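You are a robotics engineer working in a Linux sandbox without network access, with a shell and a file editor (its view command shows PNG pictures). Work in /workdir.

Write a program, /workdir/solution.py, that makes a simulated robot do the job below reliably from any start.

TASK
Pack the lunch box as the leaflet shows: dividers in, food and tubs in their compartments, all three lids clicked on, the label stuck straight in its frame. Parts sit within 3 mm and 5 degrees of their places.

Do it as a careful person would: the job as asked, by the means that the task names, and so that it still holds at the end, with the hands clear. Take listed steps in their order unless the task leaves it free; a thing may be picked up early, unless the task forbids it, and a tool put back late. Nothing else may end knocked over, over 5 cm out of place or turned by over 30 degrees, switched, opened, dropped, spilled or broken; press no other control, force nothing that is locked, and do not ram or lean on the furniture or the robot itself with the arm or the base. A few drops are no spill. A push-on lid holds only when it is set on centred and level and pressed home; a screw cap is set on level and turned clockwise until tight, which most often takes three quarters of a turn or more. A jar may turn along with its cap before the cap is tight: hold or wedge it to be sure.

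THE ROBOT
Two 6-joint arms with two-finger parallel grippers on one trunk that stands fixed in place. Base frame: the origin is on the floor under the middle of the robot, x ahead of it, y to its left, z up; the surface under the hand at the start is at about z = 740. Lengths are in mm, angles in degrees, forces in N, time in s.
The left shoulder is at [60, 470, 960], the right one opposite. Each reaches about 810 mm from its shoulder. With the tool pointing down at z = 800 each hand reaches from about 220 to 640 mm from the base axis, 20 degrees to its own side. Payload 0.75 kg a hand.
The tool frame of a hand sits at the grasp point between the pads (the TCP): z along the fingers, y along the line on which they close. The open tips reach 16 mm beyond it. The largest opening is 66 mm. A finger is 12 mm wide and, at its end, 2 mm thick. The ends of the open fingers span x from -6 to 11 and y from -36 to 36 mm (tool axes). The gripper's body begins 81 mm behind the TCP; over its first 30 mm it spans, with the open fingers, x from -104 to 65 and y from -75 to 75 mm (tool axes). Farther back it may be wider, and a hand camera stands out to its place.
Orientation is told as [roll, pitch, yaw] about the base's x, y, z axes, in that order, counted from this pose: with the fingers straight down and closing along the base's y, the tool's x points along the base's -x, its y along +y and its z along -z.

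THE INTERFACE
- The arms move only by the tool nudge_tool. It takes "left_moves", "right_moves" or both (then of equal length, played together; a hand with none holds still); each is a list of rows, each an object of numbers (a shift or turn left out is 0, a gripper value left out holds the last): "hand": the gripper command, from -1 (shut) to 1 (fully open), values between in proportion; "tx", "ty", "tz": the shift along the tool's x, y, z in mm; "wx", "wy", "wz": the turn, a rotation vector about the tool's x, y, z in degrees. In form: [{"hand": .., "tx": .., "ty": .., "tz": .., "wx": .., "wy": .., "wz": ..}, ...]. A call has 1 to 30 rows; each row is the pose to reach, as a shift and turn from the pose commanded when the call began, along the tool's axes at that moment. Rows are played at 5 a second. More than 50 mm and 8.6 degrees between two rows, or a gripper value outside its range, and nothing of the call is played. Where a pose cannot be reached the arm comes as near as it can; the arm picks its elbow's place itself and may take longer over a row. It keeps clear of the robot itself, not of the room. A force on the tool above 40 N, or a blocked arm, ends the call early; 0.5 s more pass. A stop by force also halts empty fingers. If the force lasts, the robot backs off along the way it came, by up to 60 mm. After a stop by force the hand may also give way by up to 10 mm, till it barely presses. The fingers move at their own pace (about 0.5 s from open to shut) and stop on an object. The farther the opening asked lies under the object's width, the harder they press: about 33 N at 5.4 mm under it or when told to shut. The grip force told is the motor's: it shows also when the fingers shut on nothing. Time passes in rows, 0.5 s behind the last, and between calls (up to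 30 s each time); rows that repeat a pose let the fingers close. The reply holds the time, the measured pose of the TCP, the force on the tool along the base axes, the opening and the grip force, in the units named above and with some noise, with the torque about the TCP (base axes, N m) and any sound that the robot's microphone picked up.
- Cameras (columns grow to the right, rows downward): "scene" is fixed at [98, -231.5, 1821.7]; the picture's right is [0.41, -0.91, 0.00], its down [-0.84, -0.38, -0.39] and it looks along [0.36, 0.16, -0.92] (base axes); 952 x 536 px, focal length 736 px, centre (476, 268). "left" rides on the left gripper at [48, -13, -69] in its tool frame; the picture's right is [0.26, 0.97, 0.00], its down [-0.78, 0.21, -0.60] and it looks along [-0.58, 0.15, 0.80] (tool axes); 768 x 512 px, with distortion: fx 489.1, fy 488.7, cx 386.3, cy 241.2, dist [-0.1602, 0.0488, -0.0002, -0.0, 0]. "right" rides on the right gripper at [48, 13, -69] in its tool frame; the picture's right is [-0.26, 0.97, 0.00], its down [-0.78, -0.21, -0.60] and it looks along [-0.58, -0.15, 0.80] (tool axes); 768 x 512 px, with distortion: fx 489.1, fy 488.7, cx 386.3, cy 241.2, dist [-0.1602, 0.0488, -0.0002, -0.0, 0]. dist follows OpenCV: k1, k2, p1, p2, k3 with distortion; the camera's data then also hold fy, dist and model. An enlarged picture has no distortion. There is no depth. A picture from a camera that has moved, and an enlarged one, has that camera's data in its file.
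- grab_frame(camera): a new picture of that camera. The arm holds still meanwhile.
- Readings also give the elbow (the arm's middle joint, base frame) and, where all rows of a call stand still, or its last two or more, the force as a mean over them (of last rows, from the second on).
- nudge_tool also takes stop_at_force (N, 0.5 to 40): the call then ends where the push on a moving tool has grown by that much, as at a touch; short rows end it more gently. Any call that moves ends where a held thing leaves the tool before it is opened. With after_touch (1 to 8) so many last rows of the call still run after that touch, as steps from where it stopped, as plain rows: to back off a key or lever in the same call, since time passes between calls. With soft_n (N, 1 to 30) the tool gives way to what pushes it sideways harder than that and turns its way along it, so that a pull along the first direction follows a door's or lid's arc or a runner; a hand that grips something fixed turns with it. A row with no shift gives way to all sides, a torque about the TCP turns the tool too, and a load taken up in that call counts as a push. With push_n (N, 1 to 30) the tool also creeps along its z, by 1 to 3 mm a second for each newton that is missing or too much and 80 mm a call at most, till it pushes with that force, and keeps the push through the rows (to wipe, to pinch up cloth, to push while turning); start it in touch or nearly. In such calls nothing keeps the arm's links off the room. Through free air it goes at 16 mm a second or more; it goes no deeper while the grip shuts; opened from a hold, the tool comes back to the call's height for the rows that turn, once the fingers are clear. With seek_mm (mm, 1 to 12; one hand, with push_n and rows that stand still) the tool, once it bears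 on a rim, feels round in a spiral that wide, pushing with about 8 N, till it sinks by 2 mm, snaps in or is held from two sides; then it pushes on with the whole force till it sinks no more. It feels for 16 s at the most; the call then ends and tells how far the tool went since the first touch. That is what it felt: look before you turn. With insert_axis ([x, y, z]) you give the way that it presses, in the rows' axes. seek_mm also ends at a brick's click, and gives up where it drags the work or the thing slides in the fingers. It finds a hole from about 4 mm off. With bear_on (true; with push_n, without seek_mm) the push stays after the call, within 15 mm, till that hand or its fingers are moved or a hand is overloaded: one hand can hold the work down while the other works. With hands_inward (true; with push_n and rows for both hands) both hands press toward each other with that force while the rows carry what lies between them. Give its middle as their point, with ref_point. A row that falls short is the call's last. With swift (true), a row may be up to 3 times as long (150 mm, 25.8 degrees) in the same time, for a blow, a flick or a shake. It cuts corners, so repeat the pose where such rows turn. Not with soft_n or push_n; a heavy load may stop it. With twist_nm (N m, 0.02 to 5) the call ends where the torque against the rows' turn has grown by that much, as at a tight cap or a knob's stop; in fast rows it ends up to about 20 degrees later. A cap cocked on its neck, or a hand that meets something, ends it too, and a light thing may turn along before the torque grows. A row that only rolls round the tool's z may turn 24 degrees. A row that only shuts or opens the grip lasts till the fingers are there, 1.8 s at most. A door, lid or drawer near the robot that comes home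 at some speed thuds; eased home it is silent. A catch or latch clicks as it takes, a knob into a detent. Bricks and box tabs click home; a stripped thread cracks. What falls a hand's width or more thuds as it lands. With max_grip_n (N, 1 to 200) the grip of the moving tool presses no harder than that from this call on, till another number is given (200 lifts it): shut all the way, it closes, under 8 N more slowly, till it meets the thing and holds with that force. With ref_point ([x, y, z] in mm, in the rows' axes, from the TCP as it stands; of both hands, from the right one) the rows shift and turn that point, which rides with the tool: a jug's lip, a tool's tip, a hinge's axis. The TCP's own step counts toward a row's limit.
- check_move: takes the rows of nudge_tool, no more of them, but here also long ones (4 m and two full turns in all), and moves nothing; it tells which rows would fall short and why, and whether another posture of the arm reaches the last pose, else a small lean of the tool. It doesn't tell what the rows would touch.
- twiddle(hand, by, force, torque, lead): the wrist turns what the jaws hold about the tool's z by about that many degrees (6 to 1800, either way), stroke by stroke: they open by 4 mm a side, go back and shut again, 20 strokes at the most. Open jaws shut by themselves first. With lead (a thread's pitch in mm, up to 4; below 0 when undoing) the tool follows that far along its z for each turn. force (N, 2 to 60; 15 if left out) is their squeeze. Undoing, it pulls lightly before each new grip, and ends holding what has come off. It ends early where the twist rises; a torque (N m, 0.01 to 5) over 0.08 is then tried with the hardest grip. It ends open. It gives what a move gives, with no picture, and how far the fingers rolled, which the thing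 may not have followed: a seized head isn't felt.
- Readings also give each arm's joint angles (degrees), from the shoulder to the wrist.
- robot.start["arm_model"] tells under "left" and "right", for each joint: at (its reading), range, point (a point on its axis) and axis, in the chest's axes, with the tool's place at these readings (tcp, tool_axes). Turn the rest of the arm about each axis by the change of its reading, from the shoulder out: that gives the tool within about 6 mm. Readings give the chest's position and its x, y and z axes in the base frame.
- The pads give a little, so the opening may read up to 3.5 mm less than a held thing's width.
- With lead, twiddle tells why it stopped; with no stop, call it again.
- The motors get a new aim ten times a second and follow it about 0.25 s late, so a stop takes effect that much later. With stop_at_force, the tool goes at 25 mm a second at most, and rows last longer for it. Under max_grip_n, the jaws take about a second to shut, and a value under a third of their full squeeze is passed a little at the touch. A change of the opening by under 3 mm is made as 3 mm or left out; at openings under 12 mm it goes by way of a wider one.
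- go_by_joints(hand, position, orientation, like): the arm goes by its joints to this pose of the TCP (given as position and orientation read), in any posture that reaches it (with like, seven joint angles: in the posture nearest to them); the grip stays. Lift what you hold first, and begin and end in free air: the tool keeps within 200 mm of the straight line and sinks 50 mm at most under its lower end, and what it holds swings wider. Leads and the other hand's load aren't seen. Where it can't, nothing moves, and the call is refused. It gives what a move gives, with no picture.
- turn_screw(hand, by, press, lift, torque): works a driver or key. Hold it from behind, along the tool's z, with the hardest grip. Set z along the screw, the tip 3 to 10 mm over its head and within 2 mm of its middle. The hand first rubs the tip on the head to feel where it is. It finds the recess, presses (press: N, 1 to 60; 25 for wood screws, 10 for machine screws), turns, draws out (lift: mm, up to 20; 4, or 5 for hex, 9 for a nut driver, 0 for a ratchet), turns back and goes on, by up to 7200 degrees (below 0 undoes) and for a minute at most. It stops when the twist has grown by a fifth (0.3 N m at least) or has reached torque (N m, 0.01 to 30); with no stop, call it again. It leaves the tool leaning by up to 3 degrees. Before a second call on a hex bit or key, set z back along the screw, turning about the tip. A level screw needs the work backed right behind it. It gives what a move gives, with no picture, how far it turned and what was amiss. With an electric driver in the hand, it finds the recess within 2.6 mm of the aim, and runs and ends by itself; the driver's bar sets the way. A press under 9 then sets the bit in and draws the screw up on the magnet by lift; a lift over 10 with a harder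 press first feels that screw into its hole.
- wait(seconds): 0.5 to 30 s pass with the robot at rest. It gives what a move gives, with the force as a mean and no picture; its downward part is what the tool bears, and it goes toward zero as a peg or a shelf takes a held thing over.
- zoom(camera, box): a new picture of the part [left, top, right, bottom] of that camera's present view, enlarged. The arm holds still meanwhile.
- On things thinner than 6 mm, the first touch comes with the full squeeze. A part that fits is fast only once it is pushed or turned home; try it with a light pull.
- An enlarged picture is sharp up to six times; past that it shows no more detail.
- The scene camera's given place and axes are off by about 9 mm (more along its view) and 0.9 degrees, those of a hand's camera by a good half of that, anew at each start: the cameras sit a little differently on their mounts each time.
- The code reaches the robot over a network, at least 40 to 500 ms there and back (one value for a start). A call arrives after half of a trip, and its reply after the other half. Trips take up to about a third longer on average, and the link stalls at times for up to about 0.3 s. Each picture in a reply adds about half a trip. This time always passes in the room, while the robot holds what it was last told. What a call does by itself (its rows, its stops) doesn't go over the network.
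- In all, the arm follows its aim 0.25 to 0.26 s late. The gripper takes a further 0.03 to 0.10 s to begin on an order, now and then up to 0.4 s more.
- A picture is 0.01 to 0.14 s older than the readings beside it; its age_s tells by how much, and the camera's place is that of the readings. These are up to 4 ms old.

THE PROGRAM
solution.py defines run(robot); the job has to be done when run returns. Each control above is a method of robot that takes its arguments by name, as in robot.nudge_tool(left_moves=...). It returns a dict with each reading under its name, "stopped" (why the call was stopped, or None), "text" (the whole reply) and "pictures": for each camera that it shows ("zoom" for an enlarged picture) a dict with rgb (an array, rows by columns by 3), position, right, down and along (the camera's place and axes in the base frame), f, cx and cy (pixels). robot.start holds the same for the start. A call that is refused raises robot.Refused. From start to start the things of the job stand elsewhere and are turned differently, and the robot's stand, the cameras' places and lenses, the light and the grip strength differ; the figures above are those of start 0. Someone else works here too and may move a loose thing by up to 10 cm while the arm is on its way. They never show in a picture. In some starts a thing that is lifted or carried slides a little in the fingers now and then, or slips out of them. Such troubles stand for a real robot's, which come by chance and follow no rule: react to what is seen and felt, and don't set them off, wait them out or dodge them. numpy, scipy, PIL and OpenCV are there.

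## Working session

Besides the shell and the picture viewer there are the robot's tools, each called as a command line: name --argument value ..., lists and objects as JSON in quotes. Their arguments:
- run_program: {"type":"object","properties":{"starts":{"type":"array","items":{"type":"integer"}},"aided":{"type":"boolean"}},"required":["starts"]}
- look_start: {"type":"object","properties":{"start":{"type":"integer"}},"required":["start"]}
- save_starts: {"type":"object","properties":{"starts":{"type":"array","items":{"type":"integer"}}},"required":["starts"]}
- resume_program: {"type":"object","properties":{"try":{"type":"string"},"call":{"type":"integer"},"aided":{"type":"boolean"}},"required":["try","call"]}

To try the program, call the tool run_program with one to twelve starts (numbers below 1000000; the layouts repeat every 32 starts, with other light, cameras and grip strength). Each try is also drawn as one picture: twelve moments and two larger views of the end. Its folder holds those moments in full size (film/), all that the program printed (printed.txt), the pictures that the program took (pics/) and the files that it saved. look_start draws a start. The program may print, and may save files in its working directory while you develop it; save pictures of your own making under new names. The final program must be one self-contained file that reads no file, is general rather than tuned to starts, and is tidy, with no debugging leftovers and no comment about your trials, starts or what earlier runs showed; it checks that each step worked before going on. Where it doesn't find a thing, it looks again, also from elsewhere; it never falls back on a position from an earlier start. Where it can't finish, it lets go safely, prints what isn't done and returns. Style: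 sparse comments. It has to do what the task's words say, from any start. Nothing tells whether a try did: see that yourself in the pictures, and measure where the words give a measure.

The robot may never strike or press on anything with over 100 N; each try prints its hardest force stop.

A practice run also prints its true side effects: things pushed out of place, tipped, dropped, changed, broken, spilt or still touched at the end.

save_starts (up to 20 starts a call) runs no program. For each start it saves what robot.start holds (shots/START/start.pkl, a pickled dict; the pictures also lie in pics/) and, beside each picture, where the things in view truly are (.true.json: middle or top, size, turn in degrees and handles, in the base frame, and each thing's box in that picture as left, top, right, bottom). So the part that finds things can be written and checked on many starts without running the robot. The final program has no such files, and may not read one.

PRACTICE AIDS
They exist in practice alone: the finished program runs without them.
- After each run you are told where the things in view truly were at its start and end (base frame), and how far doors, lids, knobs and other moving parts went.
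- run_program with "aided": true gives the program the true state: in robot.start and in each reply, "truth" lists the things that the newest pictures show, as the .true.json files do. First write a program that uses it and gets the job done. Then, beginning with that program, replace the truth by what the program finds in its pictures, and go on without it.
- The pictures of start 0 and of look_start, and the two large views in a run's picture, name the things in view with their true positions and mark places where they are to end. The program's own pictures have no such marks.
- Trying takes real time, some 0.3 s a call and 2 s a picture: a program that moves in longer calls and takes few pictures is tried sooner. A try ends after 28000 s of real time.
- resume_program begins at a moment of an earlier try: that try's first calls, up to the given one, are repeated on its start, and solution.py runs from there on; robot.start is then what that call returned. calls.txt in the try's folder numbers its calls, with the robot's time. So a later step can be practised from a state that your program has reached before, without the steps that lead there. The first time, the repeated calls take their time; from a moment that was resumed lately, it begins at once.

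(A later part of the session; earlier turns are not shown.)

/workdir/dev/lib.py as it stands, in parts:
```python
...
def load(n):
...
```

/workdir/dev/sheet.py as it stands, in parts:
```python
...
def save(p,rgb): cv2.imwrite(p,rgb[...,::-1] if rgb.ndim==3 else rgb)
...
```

```bash
cd /workdir && cat src/80_lids.py
```

```text
# ---------------------------------------------------------------- lids and label

TIP = np.array([2.5, 0.0, 16.2])
# The label bends at its thirds; it is pinched this deep at its near end.
FOLD, DEPTH = 70 / 3, 10.5
# How far it draws back as it is let go.
SLACK = 0.5


def pinch(turn, flip):
    """The tool's pose about the label's near fold."""
    R = rz(90 + turn) @ np.array([[0.0, 0, 1], [1, 0, 0], [0, 1, 0]]) @ rz(flip)
    return Pose([0, DEPTH - FOLD, 0], R) * Pose(-TIP)


def peeling(label, grip, slope):
    """The opening, and the tool's poses: before the label, round its end, bending that up, gripping it, and lifted."""
    tangent, fold = np.tan(np.radians(slope)), label * Pose([0, FOLD - 35, 0], rx(-slope))
    depth = 8.5 + 4.5 * tangent
    gap = depth * tangent + 10.5
    around = fold * Pose(rx(slope) @ [0, -FOLD, 0] + [0, FOLD + depth - DEPTH, gap / 2 - 4.5]) * grip
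    rise = 4.5 * np.hypot(1, tangent) + FOLD * np.sin(max(0, np.radians(slope) - np.arcsin(min(1, gap / 2 / FOLD))))
    return gap, around * Pose([0, 0, -22]), around, around.up(rise), fold * grip, (fold * grip).up(22)


def laying(frame, grip, steep, slope):
    """The tool's pose at which the label's far edge lies on its line and its far third has this slope.

    Below zero that third lies flat and the middle one comes down too.
    """
    far, middle = max(slope, 0), max((steep + 1.9 * slope) / 2.9, 2)
    return frame * Pose([0, 35, 0] + (rx(-far) + rx(-middle)) @ [0, -FOLD, 0], rx(-steep)) * grip


def level(pose, z):
    return standing(*pose.p[:2], z, pose.yaw)


class Job(Packer):
    def fingertips(self, point):
        """The arm and the tool's pose that best put the shut fingers on a point from above."""
        options = []
        for arm, pitch in itertools.product(self.arms, (0, 10, 20, 30)):
            tool = Pose(point, rz(bearing(point - arm.shoulder)) @ ry(-pitch) @ DOWNWARD) * Pose(-TIP)
            found = reach_cost(arm, tool, 40)
            if found:
                options.append((found[0] + pitch / 4, len(options), arm, tool))
        if not options:
            raise Failed("no hand reaches the place to press")
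        return min(options)[2:]

    def poise(self, point):
        arm, tool = self.fingertips(point)
        for _ in range(3):
            try:
                self.travel(arm, tool.up(22), gap=0, level=CARRY + 15)
                arm.go(tool.up(7), speed=40)
                arm.settle(tool.up(7), 1.0, TIP, 1.5, 1.5)
                return arm, tool
            except Mishap as mishap:
                mishap.report()
                self.park(arm)
        raise Failed("the %s hand doesn't get to where it has to press" % arm.side)

    def snaps(self):
        return sum(arm.snaps for arm in self.arms)

    def press(self, point, most):
        """Presses harder and harder on a point until something snaps."""
        arm, tool = self.poise(point)
        q, snaps = arm.joints(tool, arm.q, 0.5, 0.0), arm.snaps
        for force in range(0, most + 1, 5):
            start, end = arm.command, arm.pressing(q, TIP, force)
            done = arm.send([start + (end - start) * part for part in (0.4, 0.8, 1.0)])
            dbg("      press", force, tool.to(arm.pose), arm.force)
            if arm.snaps > snaps or not done:
                break
        arm.send([arm.pressing(q, TIP, 0)] * done + [q])
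        arm.go(tool.up(20), speed=50)
        self.park(arm)

    def clicked_on(self, lid):
        """Sets a lid on and presses it. Returns whether it was heard to snap."""
        snaps = self.snaps()
        self.fetch(lid)
        view = self.inside_view() if lid.kind is TUB_LID else self.scene(lid.pose.p, 140)
        self.resight(view, lid, 10, 4)
        dbg("   lid lies", lid.place.to(lid.seat), true_seat(lid))
        if lid.miss()[0] < (5 if lid.kind is TUB_LID else 20):
            self.press(lid.pose(UP * lid.kind.height), 15 if self.snaps() > snaps else 50)
        return self.snaps() > snaps

    def cap(self, tub, contents):
        """Clicks a round lid on a tub; from then on the two are one thing."""
        lid = self.of_kind(TUB_LID)[0]
        for _ in range(5):
            lid.place = tub.seat.up(25.5)
            if self.clicked_on(lid):
                self.things.remove(lid)
                tub.kind, tub.seat = CAPPED_TUB, level(lid.seat, FLOOR)
                tub.limit, tub.placings = 1.6, 0
                self.inspect()
                return self.pack(contents)
            self.fetch(lid, aside=True)
            self.inspect()
            self.pack(contents)
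        raise Failed("the lid doesn't click on the %s" % tub.kind.name)

    def make_room(self, contents):
        """Draws the box by its far wall off the robot's platform, if the big lid would meet that."""
        for _ in range(3):
            lack = 13 - PLATFORM.distance(self.box.pose(BIG_LID.hull)).min()
            if lack < 0:
                return
            side = max(np.r_[np.eye(3)[:2], -np.eye(3)[:2]], key=lambda way: self.box.pose.R[0] @ way)
            arm, tool = self.poise(self.box.pose(side * (BOX - 17) + [0, 20 * side[0], BOX[2] - 8]))
            outward = self.box.pose.R @ side
            arm.go(tool, tool.shifted(outward * (lack + 19)), speed=15, free=False)
            dbg("   drawn", lack, tool.to(arm.pose), arm.force)
            arm.go(arm.pose.shifted(-6 * outward), speed=15)
            self.park(arm)
            self.inspect()
            self.pack(contents)

    def close(self):
        """Clicks the big lid on; from then on the box is known by the lid's frame."""
        lid = self.of_kind(BIG_LID)[0]
        for _ in range(5):
            if self.clicked_on(lid):
                yaw = self.box.pose.yaw
                self.things = self.of_kind(LABEL)
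                self.box.kind = CLOSED_BOX
                self.box.put(standing(*lid.pose.p[:2], TABLE, yaw + wrap(lid.pose.yaw - yaw, 180)))
                return
            lid.put(lid.pose.up(TABLE + BOX[2] - 2.5 - lid.pose.p[2]), self.box)
        raise Failed("the big lid doesn't click on")

    def frame(self):
        return self.box.pose.up(CLOSED_BOX.height)

    def label_plan(self, label):
        """The arm, its grip, and how steep the label's end is as it is taken and as it is laid."""
        solids = self.solids(label) + [Solid(standing(0, 0, 0), 2000, 2000, TABLE)]

        def cost(arm, tools, gap):
            joints = [arm.joints(tool, None, 10, 6) for tool in tools]
            span = min(norm(tool([0, 0, -arm.hand]) - arm.shoulder) for tool in tools)
            if any(q is None for q in joints) or span < 220 or np.ptp(joints, axis=0).max() > 70:
                return np.inf
            points = hand_points(round(gap))
            room = clearance(tools, points[points[:, 2] < -25], solids).min()
            bend = min(abs(q[4]) for q in joints)
            if room < 6 or bend < 11:
                return np.inf
            return (max(0, 18 - room) ** 2 / 12 + max(0, 22 - bend) ** 2 / 15 + max(0, 235 - span) / 5
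                    + (joints[0][5] / 150) ** 4)

        options = []
        for arm, turn, flip in itertools.product(self.arms, (0, -12, 12, -24, 24), (180, 0)):
            grip = pinch(turn, flip)
            takes = [(cost(arm, poses, gap) + ((slope - 25) / 14) ** 2, slope) for slope in range(15, 56, 5)
                     for gap, *poses in [peeling(label.pose, grip, slope)]]
            lays = [(cost(arm, [laying(self.frame(), grip, steep, slope) for slope in (steep, -90)], 8)
                     + ((steep - 55 - flip / 30) / 14) ** 2, steep) for steep in range(55, 86, 5)]
            (take, slope), (lay, steep) = min(takes), min(lays)
            options.append((take + lay + (turn / 12) ** 2, len(options), arm, grip, slope, steep))
        dbg("label plan", min(options)[:2], min(options)[4:])
        if min(options)[0] == np.inf:
            raise Failed("the label can't be brought to its frame")
        return min(options)[2:]

    def peel(self, label, arm, grip, slope):
        gap, before = peeling(label.pose, grip, slope)[:2]
        self.travel(arm, before, gap=gap, level=CARRY + 30)
        pose, fitting, visible = fit_pose(LABEL, label.pose, [self.glance(arm)], [4, 4, 3, 0.5, 0.5, 2], 9.0)
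        dbg("   label", label.pose.to(pose), "fit %.2f vis %.2f" % (fitting, visible), truth_of("label"))
        if fitting < 0.6 or visible < 0.25:
            raise Mishap("the label isn't where it was")
        _, before, around, bending, gripping, lifted = peeling(pose, grip, slope)
        arm.go(before, around * Pose([0, 0, -7]), speed=30)
        arm.settle(around * Pose([0, 0, -7]), 1.5, TIP, 1.5, 1.5)
        arm.go(around, bending, gripping, speed=25, free=False)
        dbg("   pinch", gripping.to(arm.pose), arm.width, self.glance(arm) and truth_of("label"))
        arm.set_gap(0, slack=False)
        dbg("   pinched", gripping.to(arm.pose), arm.width, self.glance(arm) and truth_of("label"))
        arm.go(lifted, speed=20, free=False)

    def frame_seen(self, view, frame):
        """The frame's pose by its thin lines, near the given one, or None."""
        lines, top = view.ridges(6, frame.p), Pose(UP * CLOSED_BOX.height)
        box = frame * top.inv()
        # One edge of a line is easily taken for the other, so the fit starts from all sides.
        guesses = [box * Pose([x, y, 0]) for x, y in ((0, 0), (-2.5, 0), (2.5, 0), (0, -2.5), (0, 2.5))]
        guesses += [pose for _, pose in search(lines, CLOSED_BOX, box.p, 12, box.p[2], box.yaw, 3, True)[:1]]
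        fits = [fit_pose(CLOSED_BOX, guess, [lines], [2, 2, 0.5, 0.02, 0.02, 2], 2.5, guess * top) for guess in guesses]
        box, fitting, visible = max(fits, key=lambda fit: fit[1] - 0.015 * norm(fit[0].p - box.p))
        dbg("      frame", (frame.inv() * box * top).p, "%.1f fit %.2f vis %.2f" % ((frame.inv() * box).yaw, fitting, visible))
        return box * top if fitting > 0.45 and visible > 0.1 else None

    def label_miss(self, view, frame, slope):
        """Where the label would come to lie, in the frame's axes, by its red band."""
        edge = Pose([0, BAND.half[1], 0])
        tilted = Pose(R=rx(-slope)) * edge.inv()
        band = frame * Pose([0, 35, 0]) * tilted
        for _, pose in search(view, BAND, band.p, 18, band.p[2], band.yaw, 12)[:2]:
            line = frame * level(frame.inv() * pose * edge, 0)
            sigma = [4, 4, 0.4, 5 if slope else 1, 1, 5]
            band, fitting, visible = fit_pose(BAND, line * tilted, [view], sigma, 4.0, line)
            miss = level(frame.inv() * band * edge, 0) * Pose([0, -35, 0])
            dbg("      band", miss.p, "%.1f tilt %.0f fit %.2f vis %.2f" % (miss.yaw, band.tilt, fitting, visible), truth_of("label"), truth_of("cream"))
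            if fitting > 0.6 and visible > 0.4:
                return miss
        raise Mishap("the label isn't seen over its frame")

    def steer(self, arm, grip, steep, frame, creep):
        """Steers the label while only its far edge touches. Returns the frame, the one to aim at and the true grip."""
        aim, slope, height = frame, max(20, steep - 40), frame.p[2]
        arm.go(laying(aim, grip, steep, steep), speed=25)
        for step in range(8):
            tool, lifted = (laying(aim, grip, steep, angle) for angle in (slope, steep))
            arm.go(tool, speed=25)
            arm.settle(tool, 0.7 if step else 2.0, TIP, 1.2, 0.8)
            view, before = self.glance(arm), frame
            frame = self.frame_seen(view, level(frame, height)) or frame
            miss = self.label_miss(view, frame, slope).shifted([0, creep, 0])
            # What the label is off along its length comes of how deep it is gripped.
            aim = level(arm.pose * tool.inv() * aim, frame.p[2]) * miss.inv()
            deeper = np.array([0, (frame.inv() * aim).p[1], 0])
            aim, grip = aim * Pose(-deeper), grip.shifted(deeper)
            if slope < 18 and norm(miss.p) < 1.1 and abs(miss.yaw) < 1.7:
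                break
            # If the box has come along, the glue has taken hold.
            if step and norm((frame.p - before.p)[:2]) > 1.5:
                arm.go(lifted.up(2), speed=20, free=False)
            slope = 14
        return level(frame, height), aim, grip

    def lay(self, label, arm, grip, steep):
        """Lowers the label into its frame and lets go if it lies right; else peels it off again."""
        frame, creep, grip = self.frame(), 0.0, grip.shifted([0, -3.5, 0])
        for landing in range(6):
            self.travel(arm, laying(frame, grip, steep, steep).up(12), label,
                        (Pose([0, FOLD - 35, 0]) * grip).inv(), level=CARRY + 30 * (landing == 0))
            frame = self.frame_seen(self.glance(arm), level(frame, self.frame().p[2]))
            if not frame:
                raise Mishap("the frame isn't where it was")
            frame, aim, grip = self.steer(arm, grip, steep, frame, creep)
            tools = [laying(aim, grip, steep, slope) for slope in (steep, 14, 6, 0, -12, -90)]
            arm.go(*tools[2:], speed=15, free=False)
            view = self.glance(arm)
            frame = self.frame_seen(view, frame) or frame
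            miss = self.label_miss(view, frame, 0).shifted([0, -SLACK, 0])
            if max(norm(miss.p) / 3, abs(miss.yaw) / 5) > 0.5 + 0.12 * min(landing, 4):
                creep += 0.7 * miss.p[1]
                arm.go(*tools[-2::-1], speed=15, free=False)
            elif self.stays(arm, tools[-1], frame):
                self.box.put(level(frame, TABLE))
                return label.put(self.frame(), self.box)
        raise Mishap("the label doesn't come to lie straight")

    def stays(self, arm, tool, frame):
        """Lets go of the label and returns whether it stays on the lid; if it clings to a finger, grips it again."""
        arm.set_gap(8, slack=False)
        away = tool.shifted(frame.R @ [0, -9, 0]) * Pose([0, 0, -12])
        arm.go(away, speed=15)
        arm.go(away.up(20), speed=20)
        view = self.glance(arm)
        try:
            if norm(self.label_miss(view, self.frame_seen(view, frame) or frame, 0).p) < 7:
                return True
        except Mishap:
            pass
        arm.set_gap(0)
        return False

    def rub_down(self):
        spots = [self.frame()([x, y, 0]) for y in (FOLD, 0, -FOLD) for x in (-12, 12)]
        arm, first = self.poise(spots[0])
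        commands = []
        for spot in spots:
            tool = first.shifted(spot - spots[0])
            above, q = (arm.joints(tool.up(height), arm.q, 0.5, 0.0) for height in (8, 0))
            commands += [above] * 2 + [arm.pressing(q, TIP, force) for force in (0, 6, 10, 10, 10, 0)] + [above]
        arm.send(commands)
        arm.go(tool.up(25), speed=50)
        self.park(arm)

    def stick(self):
        label, peeled = self.of_kind(LABEL)[0], False
        for _ in range(4):
            checkpoint(self)
            try:
                self.track_box()
                peeled = peeled and not self.resight(self.scene(label.pose.p, 90), label, 14, 4)
                if not peeled:
                    self.update(label)
                    arm, grip, slope, steep = self.label_plan(label)
                    self.peel(label, arm, grip, slope)
                    peeled = True
                self.lay(label, arm, grip, steep)
                break
            except Mishap as mishap:
                mishap.report()
                self.park(self.right)
                self.park(self.left)
        else:
            raise Failed("the label isn't on the lid")
        self.rub_down()
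        view = self.track_box()
        miss = self.label_miss(view, self.frame_seen(view, self.frame()) or self.frame(), 0)
        if norm(miss.p) > 3 or abs(miss.yaw) > 5:
            raise Failed("the label doesn't lie straight in its frame")

    def undone(self):
        return [thing.kind.name for thing in self.things
                if thing.kind in (TUB_LID, BIG_LID, LABEL) or thing.miss()[0] > 3 or thing.miss()[1] > 5]

    def let_go(self):
        """Sets down whatever a hand still holds and takes the hands away."""
        for arm in self.arms:
            try:
                if arm.gap == 0 and arm.width > 0.8:
                    arm.go(arm.pose.up(TABLE + 8 - arm.pose(TIP)[2]), speed=25, free=False, stop_at_force=8)
                    arm.set_gap(min(OPENING, arm.width + 12))
                self.park(arm)
            except (Failed, self.robot.Refused):
                continue

    def run(self):
        contents = [thing for thing in self.things if thing.kind not in (TUB_LID, BIG_LID, LABEL)]
        self.calibrate()
        self.survey()
        self.pack(contents)
        for tub in self.of_kind(RADISH, SAUCE):
            self.cap(tub, contents)
        self.make_room(contents)
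        self.close()
        self.stick()


def leaflet():
    """The things in the order of packing. X runs along the box to the right, Y to the back."""
    return [Thing(LONG), Thing(SHORT, -40.5, yaw=90), Thing(SHORT, 40.5, yaw=90),
            Thing(CROQUETTE, -81, 43.5), Thing(RIB, 0, 43.5),
            Thing(BITE, 61.5, 61.3), Thing(BITE, 100.5, 61.3), Thing(BITE, 81, 25.3),
            Thing(ROLL, -81, -63.5), Thing(ROLL, -81, -23.5),
            Thing(RADISH, 0, -43.5), Thing(SAUCE, 81, -43.5), Thing(TUB_LID), Thing(TUB_LID),
            Thing(BIG_LID, z=BOX[2] - SKIRT), Thing(LABEL)]


def run(robot):
    job = Job(robot, leaflet())
    try:
        job.run()
        print("The lunch box is packed, closed and labelled.")
    except Exception as reason:
        print("Not finished: %s. Still to do: %s." % (reason, ", ".join(job.undone())))
        job.let_go()
```

View /workdir/runs/079_start421/film.png

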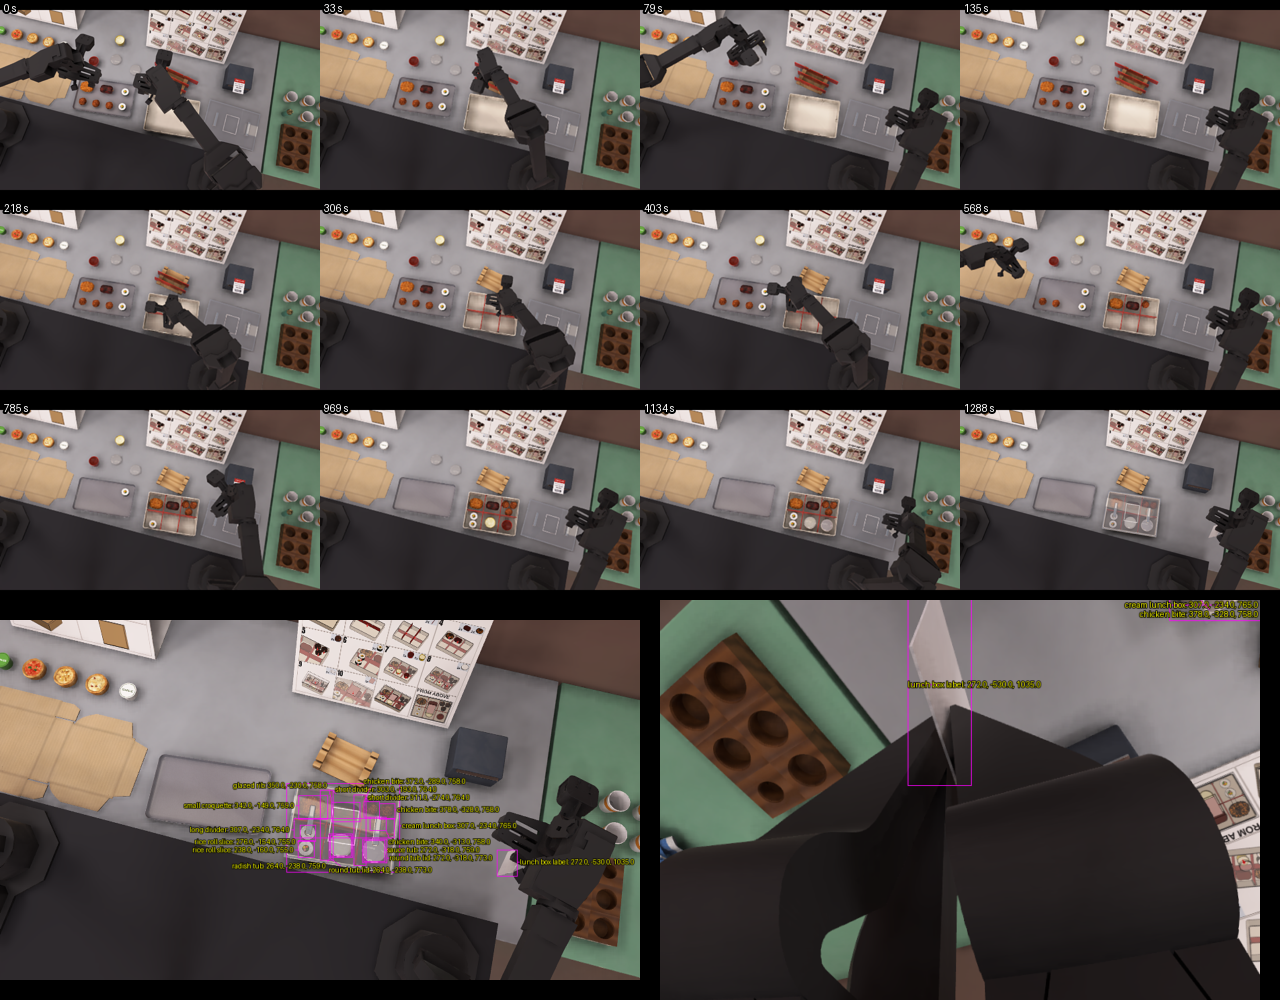

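```bash
cd /workdir && sed -n 590,630p runs/079_start421/calls.txt | tr '\n' ';'; ls runs/079_start421/pics | tail -50 | tr '\n' ' '; cat dev/see.py; cat src/20_arm.py
```

```text
590 1118.1 s nudge_tool;591 1119.3 s nudge_tool;592 1120.4 s nudge_tool;593 1121.8 s nudge_tool;594 1125.3 s nudge_tool;595 1125.5 s zoom;596 1128.8 s nudge_tool;597 1128.9 s zoom;598 1132.3 s nudge_tool;599 1132.5 s grab_frame;600 1134.3 s nudge_tool;601 1136.8 s nudge_tool;602 1137.6 s nudge_tool;603 1138.6 s nudge_tool;604 1142.9 s nudge_tool;605 1145.3 s nudge_tool;606 1145.5 s zoom;607 1146.0 s grab_frame;608 1147.8 s nudge_tool;609 1148.6 s nudge_tool;610 1150.8 s nudge_tool;611 1152.8 s nudge_tool;612 1155.3 s nudge_tool;613 1157.5 s nudge_tool;614 1158.3 s nudge_tool;615 1159.3 s nudge_tool;616 1163.0 s nudge_tool;617 1163.2 s zoom;618 1166.4 s nudge_tool;619 1168.8 s nudge_tool;620 1170.3 s nudge_tool;621 1171.1 s nudge_tool;622 1171.9 s nudge_tool;623 1173.1 s nudge_tool;624 1174.3 s nudge_tool;625 1175.5 s nudge_tool;626 1176.8 s nudge_tool;627 1178.0 s nudge_tool;628 1179.2 s nudge_tool;629 1180.2 s nudge_tool;630 1181.7 s nudge_tool;625_zoom.json 625_zoom.png 626_right.json 626_right.png 634_zoom.json 634_zoom.png 646_zoom.json 646_zoom.png 648_zoom.json 648_zoom.png 650_right.json 650_right.png 658_zoom.json 658_zoom.png 659_right.json 659_right.png 669_zoom.json 669_zoom.png 684_zoom.json 684_zoom.png 686_zoom.json 686_zoom.png 692_right.json 692_right.png 698_zoom.json 698_zoom.png 700_zoom.json 700_zoom.png 705_right.json 705_right.png 714_right.json 714_right.png 717_right.json 717_right.png 719_zoom.json 719_zoom.png 721_zoom.json 721_zoom.png 724_right.json 724_right.png 728_right.json 728_right.png 730_zoom.json 730_zoom.png 732_zoom.json 732_zoom.png 735_right.json 735_right.png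 738_right.json 738_right.png exec(open('/workdir/dev/lib.py').read())
# see.py run scale cols call...
V=views(sys.argv[1]); calls=[int(a) for a in sys.argv[4:]] or list(V)
print(list(V))
save('v/a.png',sheet([overlay(V[k]) for k in calls],int(sys.argv[3]),float(sys.argv[2]),calls))


# ---------------------------------------------------------------- arms

JOINTS = [0, 1, 3, 4, 5, 6]
# Half the play that friction leaves between a joint and its command, in degrees.
PLAY = np.array([0.27, 0.7, 0.48, 0.08, 0.18, 0.38])
# The share of it that a joint has to be led by while the others move too.
LEAD = np.array([0.9, 1.0, 0.72, 1.0, 1.0, 1.0])
# The joints' stiffness in N m a degree.
STIFFNESS = np.array([0.75, 4.6, 4.0, 0.4, 0.65, 0.3])
# Where an arm may wait, swung outward: drawn in, or with the elbow out too.
RESTS = np.array([[swing, -25.0, 113, 0, 92, 0] for swing in range(-15, -116, -10)]
                 + [[swing, 15.0, 85, 0, 80, 0] for swing in range(-55, -116, -10)])
OPENING = 66.0


class Arm:
    """One arm. Poses are true ones unless called told; joint angles are as read."""

    def __init__(self, robot, side):
        self.robot, self.side = robot, side
        model = robot.start["arm_model"][side]
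        points = np.array(model["point"], float)
        self.sense = 1 if model["axis"][0][2] > 0 else -1
        self.shoulder = points[1] + np.round(robot.start["chest position"])
        self.upper, self.fore = norm(points[3] - points[1]), norm(points[5] - points[3])
        self.hand = norm(model["tcp"] - points[5])
        elbow = points[3] - points[1]
        self.crook = np.degrees(np.arctan2(elbow @ heading(self.sense * model["at"][0]), elbow[2])) - model["at"][1]
        self.limits = np.array(model["range"], float)[JOINTS]
        self.offset = self.calibrated = np.zeros(6)
        self.base = Pose()
        self.snaps = 0
        self.read(robot.start)
        self.command = self.sent = self.q.copy()
        self.told_mount = self.told(self.q).inv() * told_pose(robot.start["pictures"][side])
        self.mount = self.told_mount
        self.play = PLAY.copy()
        self.white = np.ones(3)
        self.gap = OPENING

    def told(self, q):
        swing = rz(self.sense * q[0])
        fore = swing @ ry(q[1] + q[2])
        R = fore @ rz(self.sense * q[3]) @ ry(q[4]) @ rz(self.sense * q[5])
        upper = swing @ ry(q[1] + self.crook)
        return Pose(self.shoulder + self.upper * upper[:, 2] + self.fore * fore[:, 2] + self.hand * R[:, 2], R)

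    def told_joints(self, pose, near):
        """The joint angles nearest to near, and by how far the wrist stays inside the arm's reach."""
        wrist = pose.p - self.hand * pose.R[:, 2] - self.shoulder
        span = norm(wrist)
        spare = self.upper + self.fore - span
        span = np.clip(span, 50, self.upper + self.fore - 0.01)
        lift = np.degrees(np.arccos((self.upper ** 2 + span ** 2 - self.fore ** 2) / (2 * self.upper * span)))
        bend = np.degrees(np.arccos((span ** 2 - self.upper ** 2 - self.fore ** 2) / (2 * self.upper * self.fore)))
        swing = bearing(wrist)
        shoulder = np.degrees(np.arctan2(norm(wrist[:2]), wrist[2])) - lift - self.crook
        elbow = bend + self.crook
        M = (rz(swing) @ ry(shoulder + elbow)).T @ pose.R
        options = []
        for s in (1, -1):
            roll = bearing(s * M[:2, 2])
            pitch = s * np.degrees(np.arccos(np.clip(M[2, 2], -1, 1)))
            spin = bearing(((rz(roll) @ ry(pitch)).T @ M)[:, 0])
            options.append(np.array([self.sense * swing, shoulder, elbow, self.sense * roll, pitch, self.sense * spin]))
        return min(options, key=lambda q: abs(wrap(q[3] - near[3]))), spare

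    def forward(self, q):
        return self.base * self.told(q + self.offset)

    def apart(self, first, second):
        return norm(self.forward(first).p - self.forward(second).p)

    def joints(self, pose, near=None, spare=8.0, margin=4.0):
        """Joint angles for a pose, or None where it is out of reach."""
        q, left = self.told_joints(self.base.inv() * pose, np.zeros(6) if near is None else near)
        q = q - self.offset
        inside = (q > self.limits[:, 0] + margin) & (q < self.limits[:, 1] - margin)
        return q if left >= spare and inside.all() else None

    def read(self, reply):
        roll, pitch, yaw = reply[self.side + "_orientation"]
        pose = Pose(reply[self.side + "_position"], rz(yaw) @ ry(pitch) @ rx(roll) @ DOWNWARD)
        angles = np.array(reply[self.side + "_joint angles"], float)[JOINTS]
        self.q = self.told_joints(pose, angles)[0] if abs(angles[4]) > 8 else angles
        self.width = reply[self.side + "_width"]
        self.snaps += "snap" in str(reply.get("heard"))
        self.reply = reply

    @property
    def pose(self):
        return self.forward(self.q)

    def play_at(self, q):
        """The shoulder's friction grows with its load."""
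        wrist = self.upper * np.sin(np.radians(q[1] + self.crook)) + self.fore * np.sin(np.radians(q[1] + q[2]))
        return self.play * [1, 0.2 + 0.8 * abs(wrist) / 450, 1, 1, 1, 1]

    def send(self, commands, gap=None, **options):
        """Plays joint commands as rows. Returns whether all were played."""
        if gap is not None:
            self.gap = gap
        steps, last = [], self.command
        for command in commands:
            change = self.told(last).to(self.told(command))
            n = int(max(norm(change[:3]) / 45, norm(change[3:]) / 8)) + 1
            steps += [last + (command - last) * k / n for k in range(1, n + 1)]
            last = command
        over = next((k for k, q in enumerate(steps) if q[4] * self.command[4] < 0), None)
        if over is None:
            return self.play_rows(steps, gap, options)
        bent = [k for k, q in enumerate(steps) if abs(q[4]) > 8]
        before = max([k for k in bent if k < over], default=-1)
        after = min([k for k in bent if k >= over], default=len(steps) - 1)
        return (self.play_rows(steps[:before + 1], gap, options) and self.flip_wrist(steps[before + 1:after + 1])
                and self.send(steps[after + 1:], gap, **options))

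    def flip_wrist(self, steps):
        """Passes the stretched wrist, where rows don't say which way it shall bend."""
        q, pose = steps[-1], self.told(steps[-1])
        M = pose.R @ DOWNWARD
        angles = np.degrees([np.arctan2(M[2, 1], M[2, 2]), -np.arcsin(M[2, 0]), np.arctan2(M[1, 0], M[0, 0])])
        try:
            self.read(self.robot.go_by_joints(hand=self.side, position=pose.p.tolist(), orientation=angles.tolist(),
                                              like=np.insert(q, 2, 0.0).tolist()))
        except self.robot.Refused:
            self.play_rows(steps, None, {})
        done = not self.reply["stopped"] and np.abs(self.q - q).max() < 20
        self.command = q.copy() if done else self.q.copy()
        return done

    def play_rows(self, steps, gap, options):
        for first in range(0, len(steps), 30):
            base, rows = self.told(self.command).inv(), []
            for command in steps[first:first + 30]:
                step = base * self.told(command)
                row = dict(zip(("tx", "ty", "tz", "wx", "wy", "wz"), map(float, np.r_[step.p, rotvec(step.R)])))
                rows.append(row if gap is None else dict(row, hand=float(np.clip(2 * gap / OPENING - 1, -1, 1))))
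            reply = self.robot.nudge_tool(**{self.side + "_moves": rows}, **options)
            self.read(reply)
            if reply["stopped"] or "out of reach" in reply["text"]:
                self.command = self.q.copy()
                return False
            self.command = self.sent = steps[first:first + 30][-1].copy()
        return True

    def track(self, path, gap=None, free=True, **options):
        """Follows joint angles, leading each joint by its play. In free air the readings correct that lead."""
        lead, last, commands = self.command - self.q, self.q, []
        lead = np.clip(lead, -self.play_at(last), self.play_at(last))
        for q in path:
            lead = lead + (np.sign(q - last) * LEAD * self.play_at(q) - lead) * np.minimum(1, np.abs(q - last) / 0.06)
            commands.append(q + lead)
            last = q
        start = self.q
        done = self.send(commands, gap, **options)
        if done and free:
            play, lag = self.play_at(self.q), self.command - self.q
            sliding = (np.abs(self.q - start) > 0.1) & (np.abs(lead) > 0.9 * LEAD * play)
            self.command = self.q + np.where(sliding, (lag + lead) / 2, np.clip(lag, -1.2 * play, 1.2 * play))
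        return done

    def line(self, goal, speed=120.0, near=None):
        """Joint angles along a straight line, from here or from the posture near, easing in and out."""
        path, near = [], self.q if near is None else near
        start = self.forward(near)
        change = start.to(goal)
        for part in eased(max(norm(change[:3]) / speed, norm(change[3:]) / (speed / 4))):
            near = self.joints(start.nudged(change * part), near, 0.5 if part > 0.999 else -3.0, 0.0)
            if near is None:
                raise OutOfReach(self)
            path.append(near)
        return path

    def go(self, *goals, speed=120.0, gap=None, **options):
        path = []
        for goal in goals:
            path += self.line(goal, speed, path[-1] if path else None)
        return self.track(path, gap, **options)

    def arc(self, start, end, tuck, lift):
        """Joint angles along a way by the joints. Midway the arm is drawn in by a share and lifted by some degrees."""
        def postures(parts):
            q, bow = start + np.outer(parts, end - start), np.sin(np.pi * parts).clip(0)[:, None]
            change = tuck * bow * (RESTS[0] - q)[:, 1:3] - bow ** 0.6 * [lift, 0]
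            return np.clip(q + change @ [[0, 1, 0, 0, -1, 0], [0, 0, 1, 0, -1, 0]], *self.limits.T)

        parts = (1 - np.cos(np.linspace(0, np.pi, 21))) / 2
        marks = postures(parts)
        shifts = np.linalg.norm(np.diff([self.forward(q).p for q in marks], axis=0), axis=1)
        times = np.cumsum([0, *np.maximum(shifts / 220, np.abs(np.diff(marks, axis=0)).max(1) / 38)])
        return list(postures(np.interp(eased(max(times[-1], lift / 8)) * times[-1], times, parts)))

    def settle(self, goal, within=0.8, point=(0, 0, 0), height=1.2, turn=0.8, patience=10):
        """Corrects in free air until a point of the tool is where the goal has it; the demands ease with each try.

        Joints that have arrived are left in the middle of their play, where they keep still.
        """
        target = self.joints(goal, self.q, 0.5, 0.0)
        if target is None:
            raise OutOfReach(self)
        stuck = np.zeros(6)
        for k in range(patience + 9):
            start, play, at = self.q, self.play_at(self.q), self.pose(point)
            error, slack = goal(point) - at, 1 + 0.07 * k + 0.2 * max(0, k - patience)
            if max(norm(error[:2]) / within, abs(error[2]) / height, norm(self.pose.to(goal)[3:]) / turn) <= slack:
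                return
            J = np.column_stack([(self.forward(start + step)(point) - at) / 0.01 for step in 0.01 * np.eye(6)])
            miss = target - start
            miss[3:] *= np.abs(miss[3:]) > 0.6 * turn
            rest = error - J @ miss
            miss[:3] += np.linalg.solve(J[:, :3].T @ J[:, :3] + 2 * np.eye(3), J[:, :3].T @ rest)
            effect = np.linalg.norm(J * np.array([1 / within, 1 / within, 1 / height])[:, None], axis=0)
            sense = np.sign(miss) * (np.abs(miss) * np.maximum(effect, 1 / turn) > 0.4)
            lead = np.maximum(sense * (self.command - start) + 0.25 * play * (stuck == sense), 0.6 * play)
            if not self.send([start + 0.8 * miss * np.abs(sense) + sense * np.minimum(lead, 2.2 * play)]):
                raise Mishap("the %s hand was stopped" % self.side)
            stuck = sense * (sense * (self.q - start) < 0.3 * np.abs(miss))

    def rest(self, goal, within, point, height, turn, patience):
        """Settles and lets the joints go slack, unless that keeps moving the tool off again."""
        for attempt in range(4):
            self.settle(goal, within, point, height, turn, patience)
            before = self.pose(point)
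            if attempt < 3:
                self.relax()
            error = goal(point) - self.pose(point)
            if norm(self.pose(point) - before) < 1 or max(norm(error[:2]) / within, abs(error[2]) / height) < 1.5:
                return

    def pressing(self, q, point, force):
        """The command under which a point of the tool, held up in the posture q, pushes down with this force."""
        lever = np.array([self.forward(q)(point)[2] - self.forward(q + step)(point)[2] for step in 0.01 * np.eye(6)])
        lever = np.degrees(lever / 0.01) / 1000
        return q + force * lever / STIFFNESS + self.play_at(q) * np.clip(lever / 0.03, -1, 1)

    def feel_play(self):
        """Measures the joints' play by moving them to and fro."""
        home, lags = self.command.copy(), []
        for sense in (1, -1, 1):
            goal = home + sense * 2.0 * np.array([1, -1, 1, 1, -1, 1])
            self.send([self.command + (goal - self.command) * part for part in np.linspace(0.1, 1, 10)])
            lags.append(self.command - self.q)
        first = (lags[0] + lags[2]) / 2
        felt = np.abs(first - lags[1]) / 2 / (self.play_at(self.q) / self.play)
        self.play = np.clip((felt + PLAY) / 2, 0.6 * PLAY, 1.3 * PLAY)
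        self.command = self.command - (first + lags[1]) / 2

    def set_gap(self, gap, force=200.0, slack=True):
        """Opens or shuts the fingers. Unless its joints go slack first, the arm creeps on toward its command."""
        if slack:
            self.relax()
        self.send([self.command], gap, max_grip_n=force)
        return self.width

    def relax(self):
        self.send([self.q.copy()])

    def picture(self):
        picture = self.robot.grab_frame(camera=self.side)["pictures"][self.side]
        if abs(self.q[4]) > 8:
            self.q = self.told_joints(told_pose(picture) * self.told_mount.inv(), self.q)[0]
        return picture


def eased(seconds):
    """Parts of a way, one a row, for a move that would take this long at its top speed."""
    if seconds <= 0.2:
        return np.array([1.0]) if seconds < 0.05 else np.array([0.7, 1.0])
    ramp = [0.3, 0.65] if seconds > 0.6 else [0.5]
    tail = [0.7, 0.42, 0.2, 0.07] if seconds > 0.6 else [0.5, 0.15]
    steps = np.array(ramp + [1.0] * max(0, int(np.ceil(5 * seconds - sum(ramp) - sum(tail)))) + tail)
    return np.cumsum(steps) / steps.sum()
```

```bash
cd /workdir && ls runs/079_start421/pics/*.png | tail -32 | xargs -n1 basename | tr '\n' ' '; grep -c . runs/079_start421/calls.txt; head -5 runs/079_start421/calls.txt; python3 - <<'E'
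from PIL import Image, ImageDraw
import glob,os,json
fs=sorted(glob.glob('runs/079_start421/pics/*.png'))[-16:]
W,H=400,267
im=Image.new('RGB',(W*4,H*4))
for i,f in enumerate(fs):
    a=Image.open(f).convert('RGB').resize((W,H)); ImageDraw.Draw(a).text((3,3),os.path.basename(f),fill=(255,255,0)); im.paste(a,(i%4*W,i//4*H))
im.save('v/a.png')
E
```

```text
582_zoom.png 594_zoom.png 595_zoom.png 596_zoom.png 599_left.png 612_zoom.png 616_right.png 625_zoom.png 626_right.png 634_zoom.png 646_zoom.png 648_zoom.png 650_right.png 658_zoom.png 659_right.png 669_zoom.png 684_zoom.png 686_zoom.png 692_right.png 698_zoom.png 700_zoom.png 705_right.png 714_right.png 717_right.png 719_zoom.png 721_zoom.png 724_right.png 728_right.png 730_zoom.png 732_zoom.png 735_right.png 738_right.png 685
1 3.5 s nudge_tool
2 7.7 s nudge_tool
3 7.8 s grab_frame
4 9.1 s zoom
5 16.8 s nudge_tool
```

View /workdir/v/a.png

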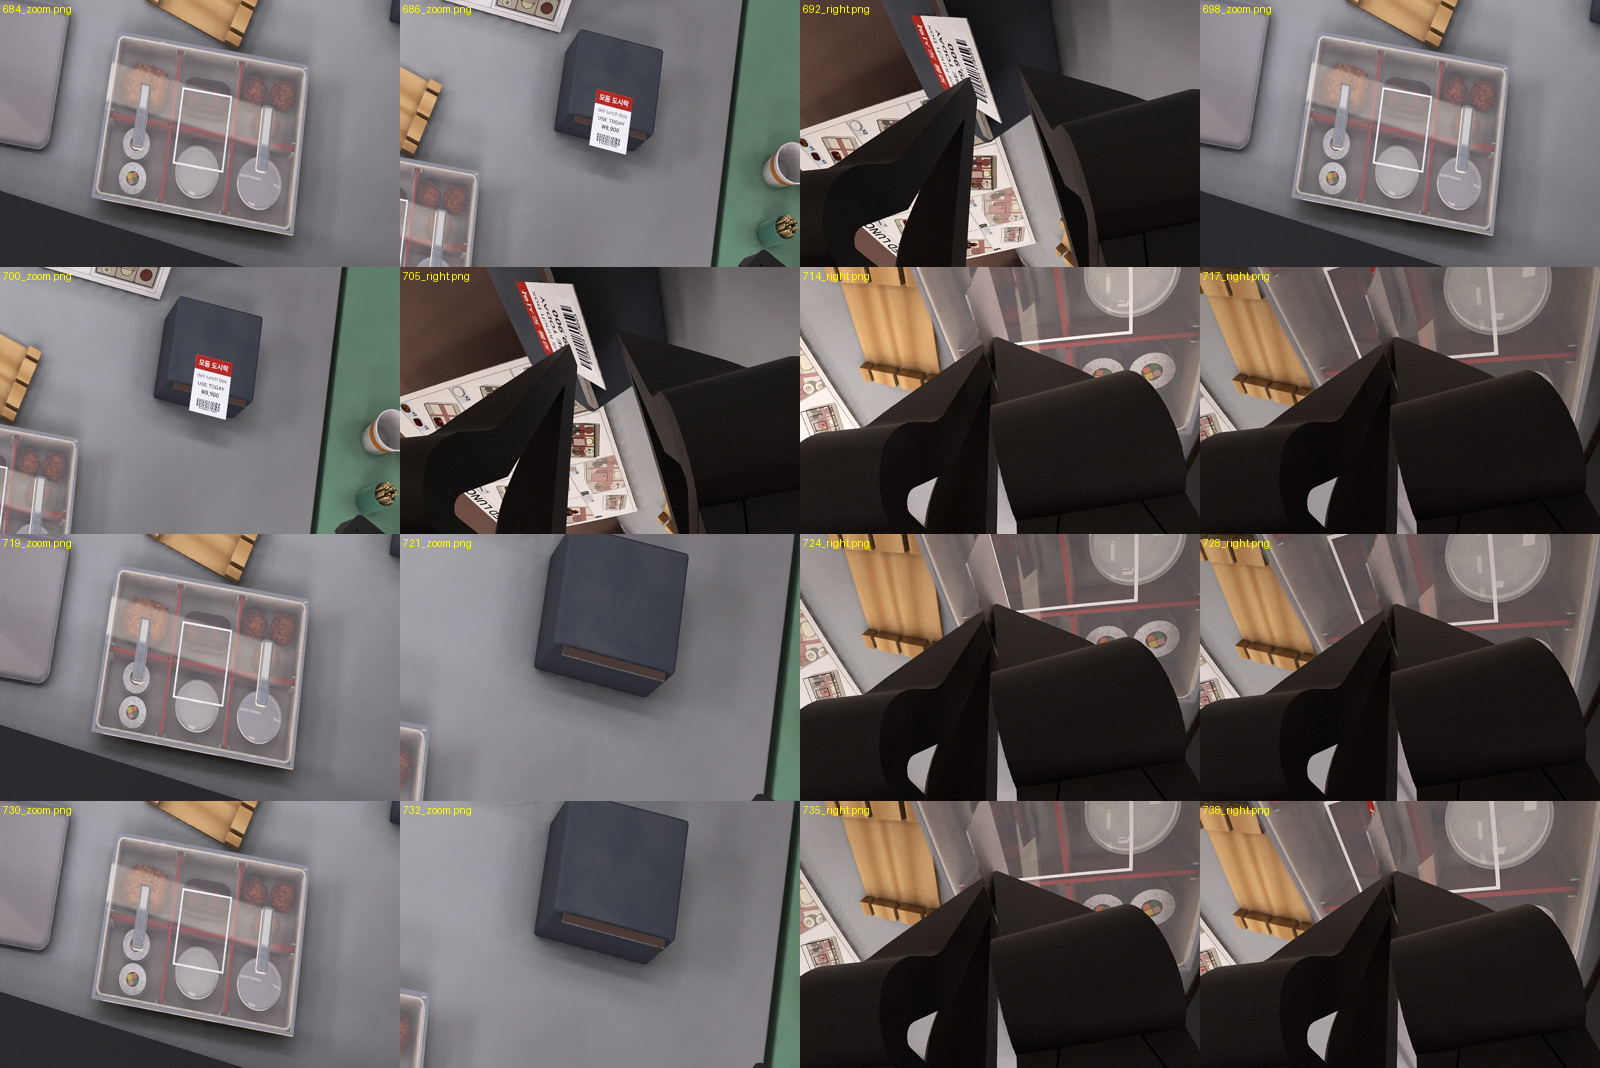

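```bash
cd /workdir && ls runs/079_start420/pics/*.png | tail -14 | xargs -n1 basename | tr '\n' ' '; python3 - <<'E'
from PIL import Image, ImageDraw
import glob,os,json
fs=['runs/079_start421/pics/%s_right.png'%k for k in (705,714,717,738)]
g=[f for f in sorted(glob.glob('runs/079_start420/pics/*.png')) if 'zoom' not in f][-7:]
fs+=g[:5]
W,H=640,427
im=Image.new('RGB',(W*3,H*3))
for i,f in enumerate(fs):
    a=Image.open(f).convert('RGB').resize((W,H)); ImageDraw.Draw(a).text((3,3),f[9:],fill=(255,255,0)); im.paste(a,(i%3*W,i//3*H))
    print(f, json.load(open(f[:-3]+'json')).get('position'), json.load(open(f[:-3]+'json')).get('along'))
im.save('v/a.png')
E
```

```text
839_zoom.png 841_right.png 849_zoom.png 850_right.png 864_zoom.png 879_zoom.png 881_zoom.png 886_right.png 897_right.png 902_right.png 915_right.png 917_right.png 921_right.png 933_zoom.png runs/079_start421/pics/705_right.png [393.2, -561.3, 855.5] [0.7301, 0.5798, -0.3615]
runs/079_start421/pics/714_right.png [297.5, -284.5, 942.7] [0.2909, 0.59, -0.7531]
runs/079_start421/pics/717_right.png [275.1, -284.8, 915.3] [0.2973, 0.5923, -0.7489]
runs/079_start421/pics/738_right.png [276.2, -284.6, 915.0] [0.2975, 0.591, -0.7499]
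runs/079_start420/pics/850_right.png [288.4, -194.5, 921.9] [0.6287, -0.0697, -0.7744]
runs/079_start420/pics/886_right.png [334.6, -418.1, 873.9] [0.8183, 0.333, -0.4685]
runs/079_start420/pics/897_right.png [295.2, -151.4, 939.0] [0.395, 0.4603, -0.795]
runs/079_start420/pics/902_right.png [274.9, -153.4, 921.1] [0.3996, 0.4795, -0.7813]
runs/079_start420/pics/915_right.png [271.0, -154.9, 910.6] [0.3999, 0.4789, -0.7815]
```

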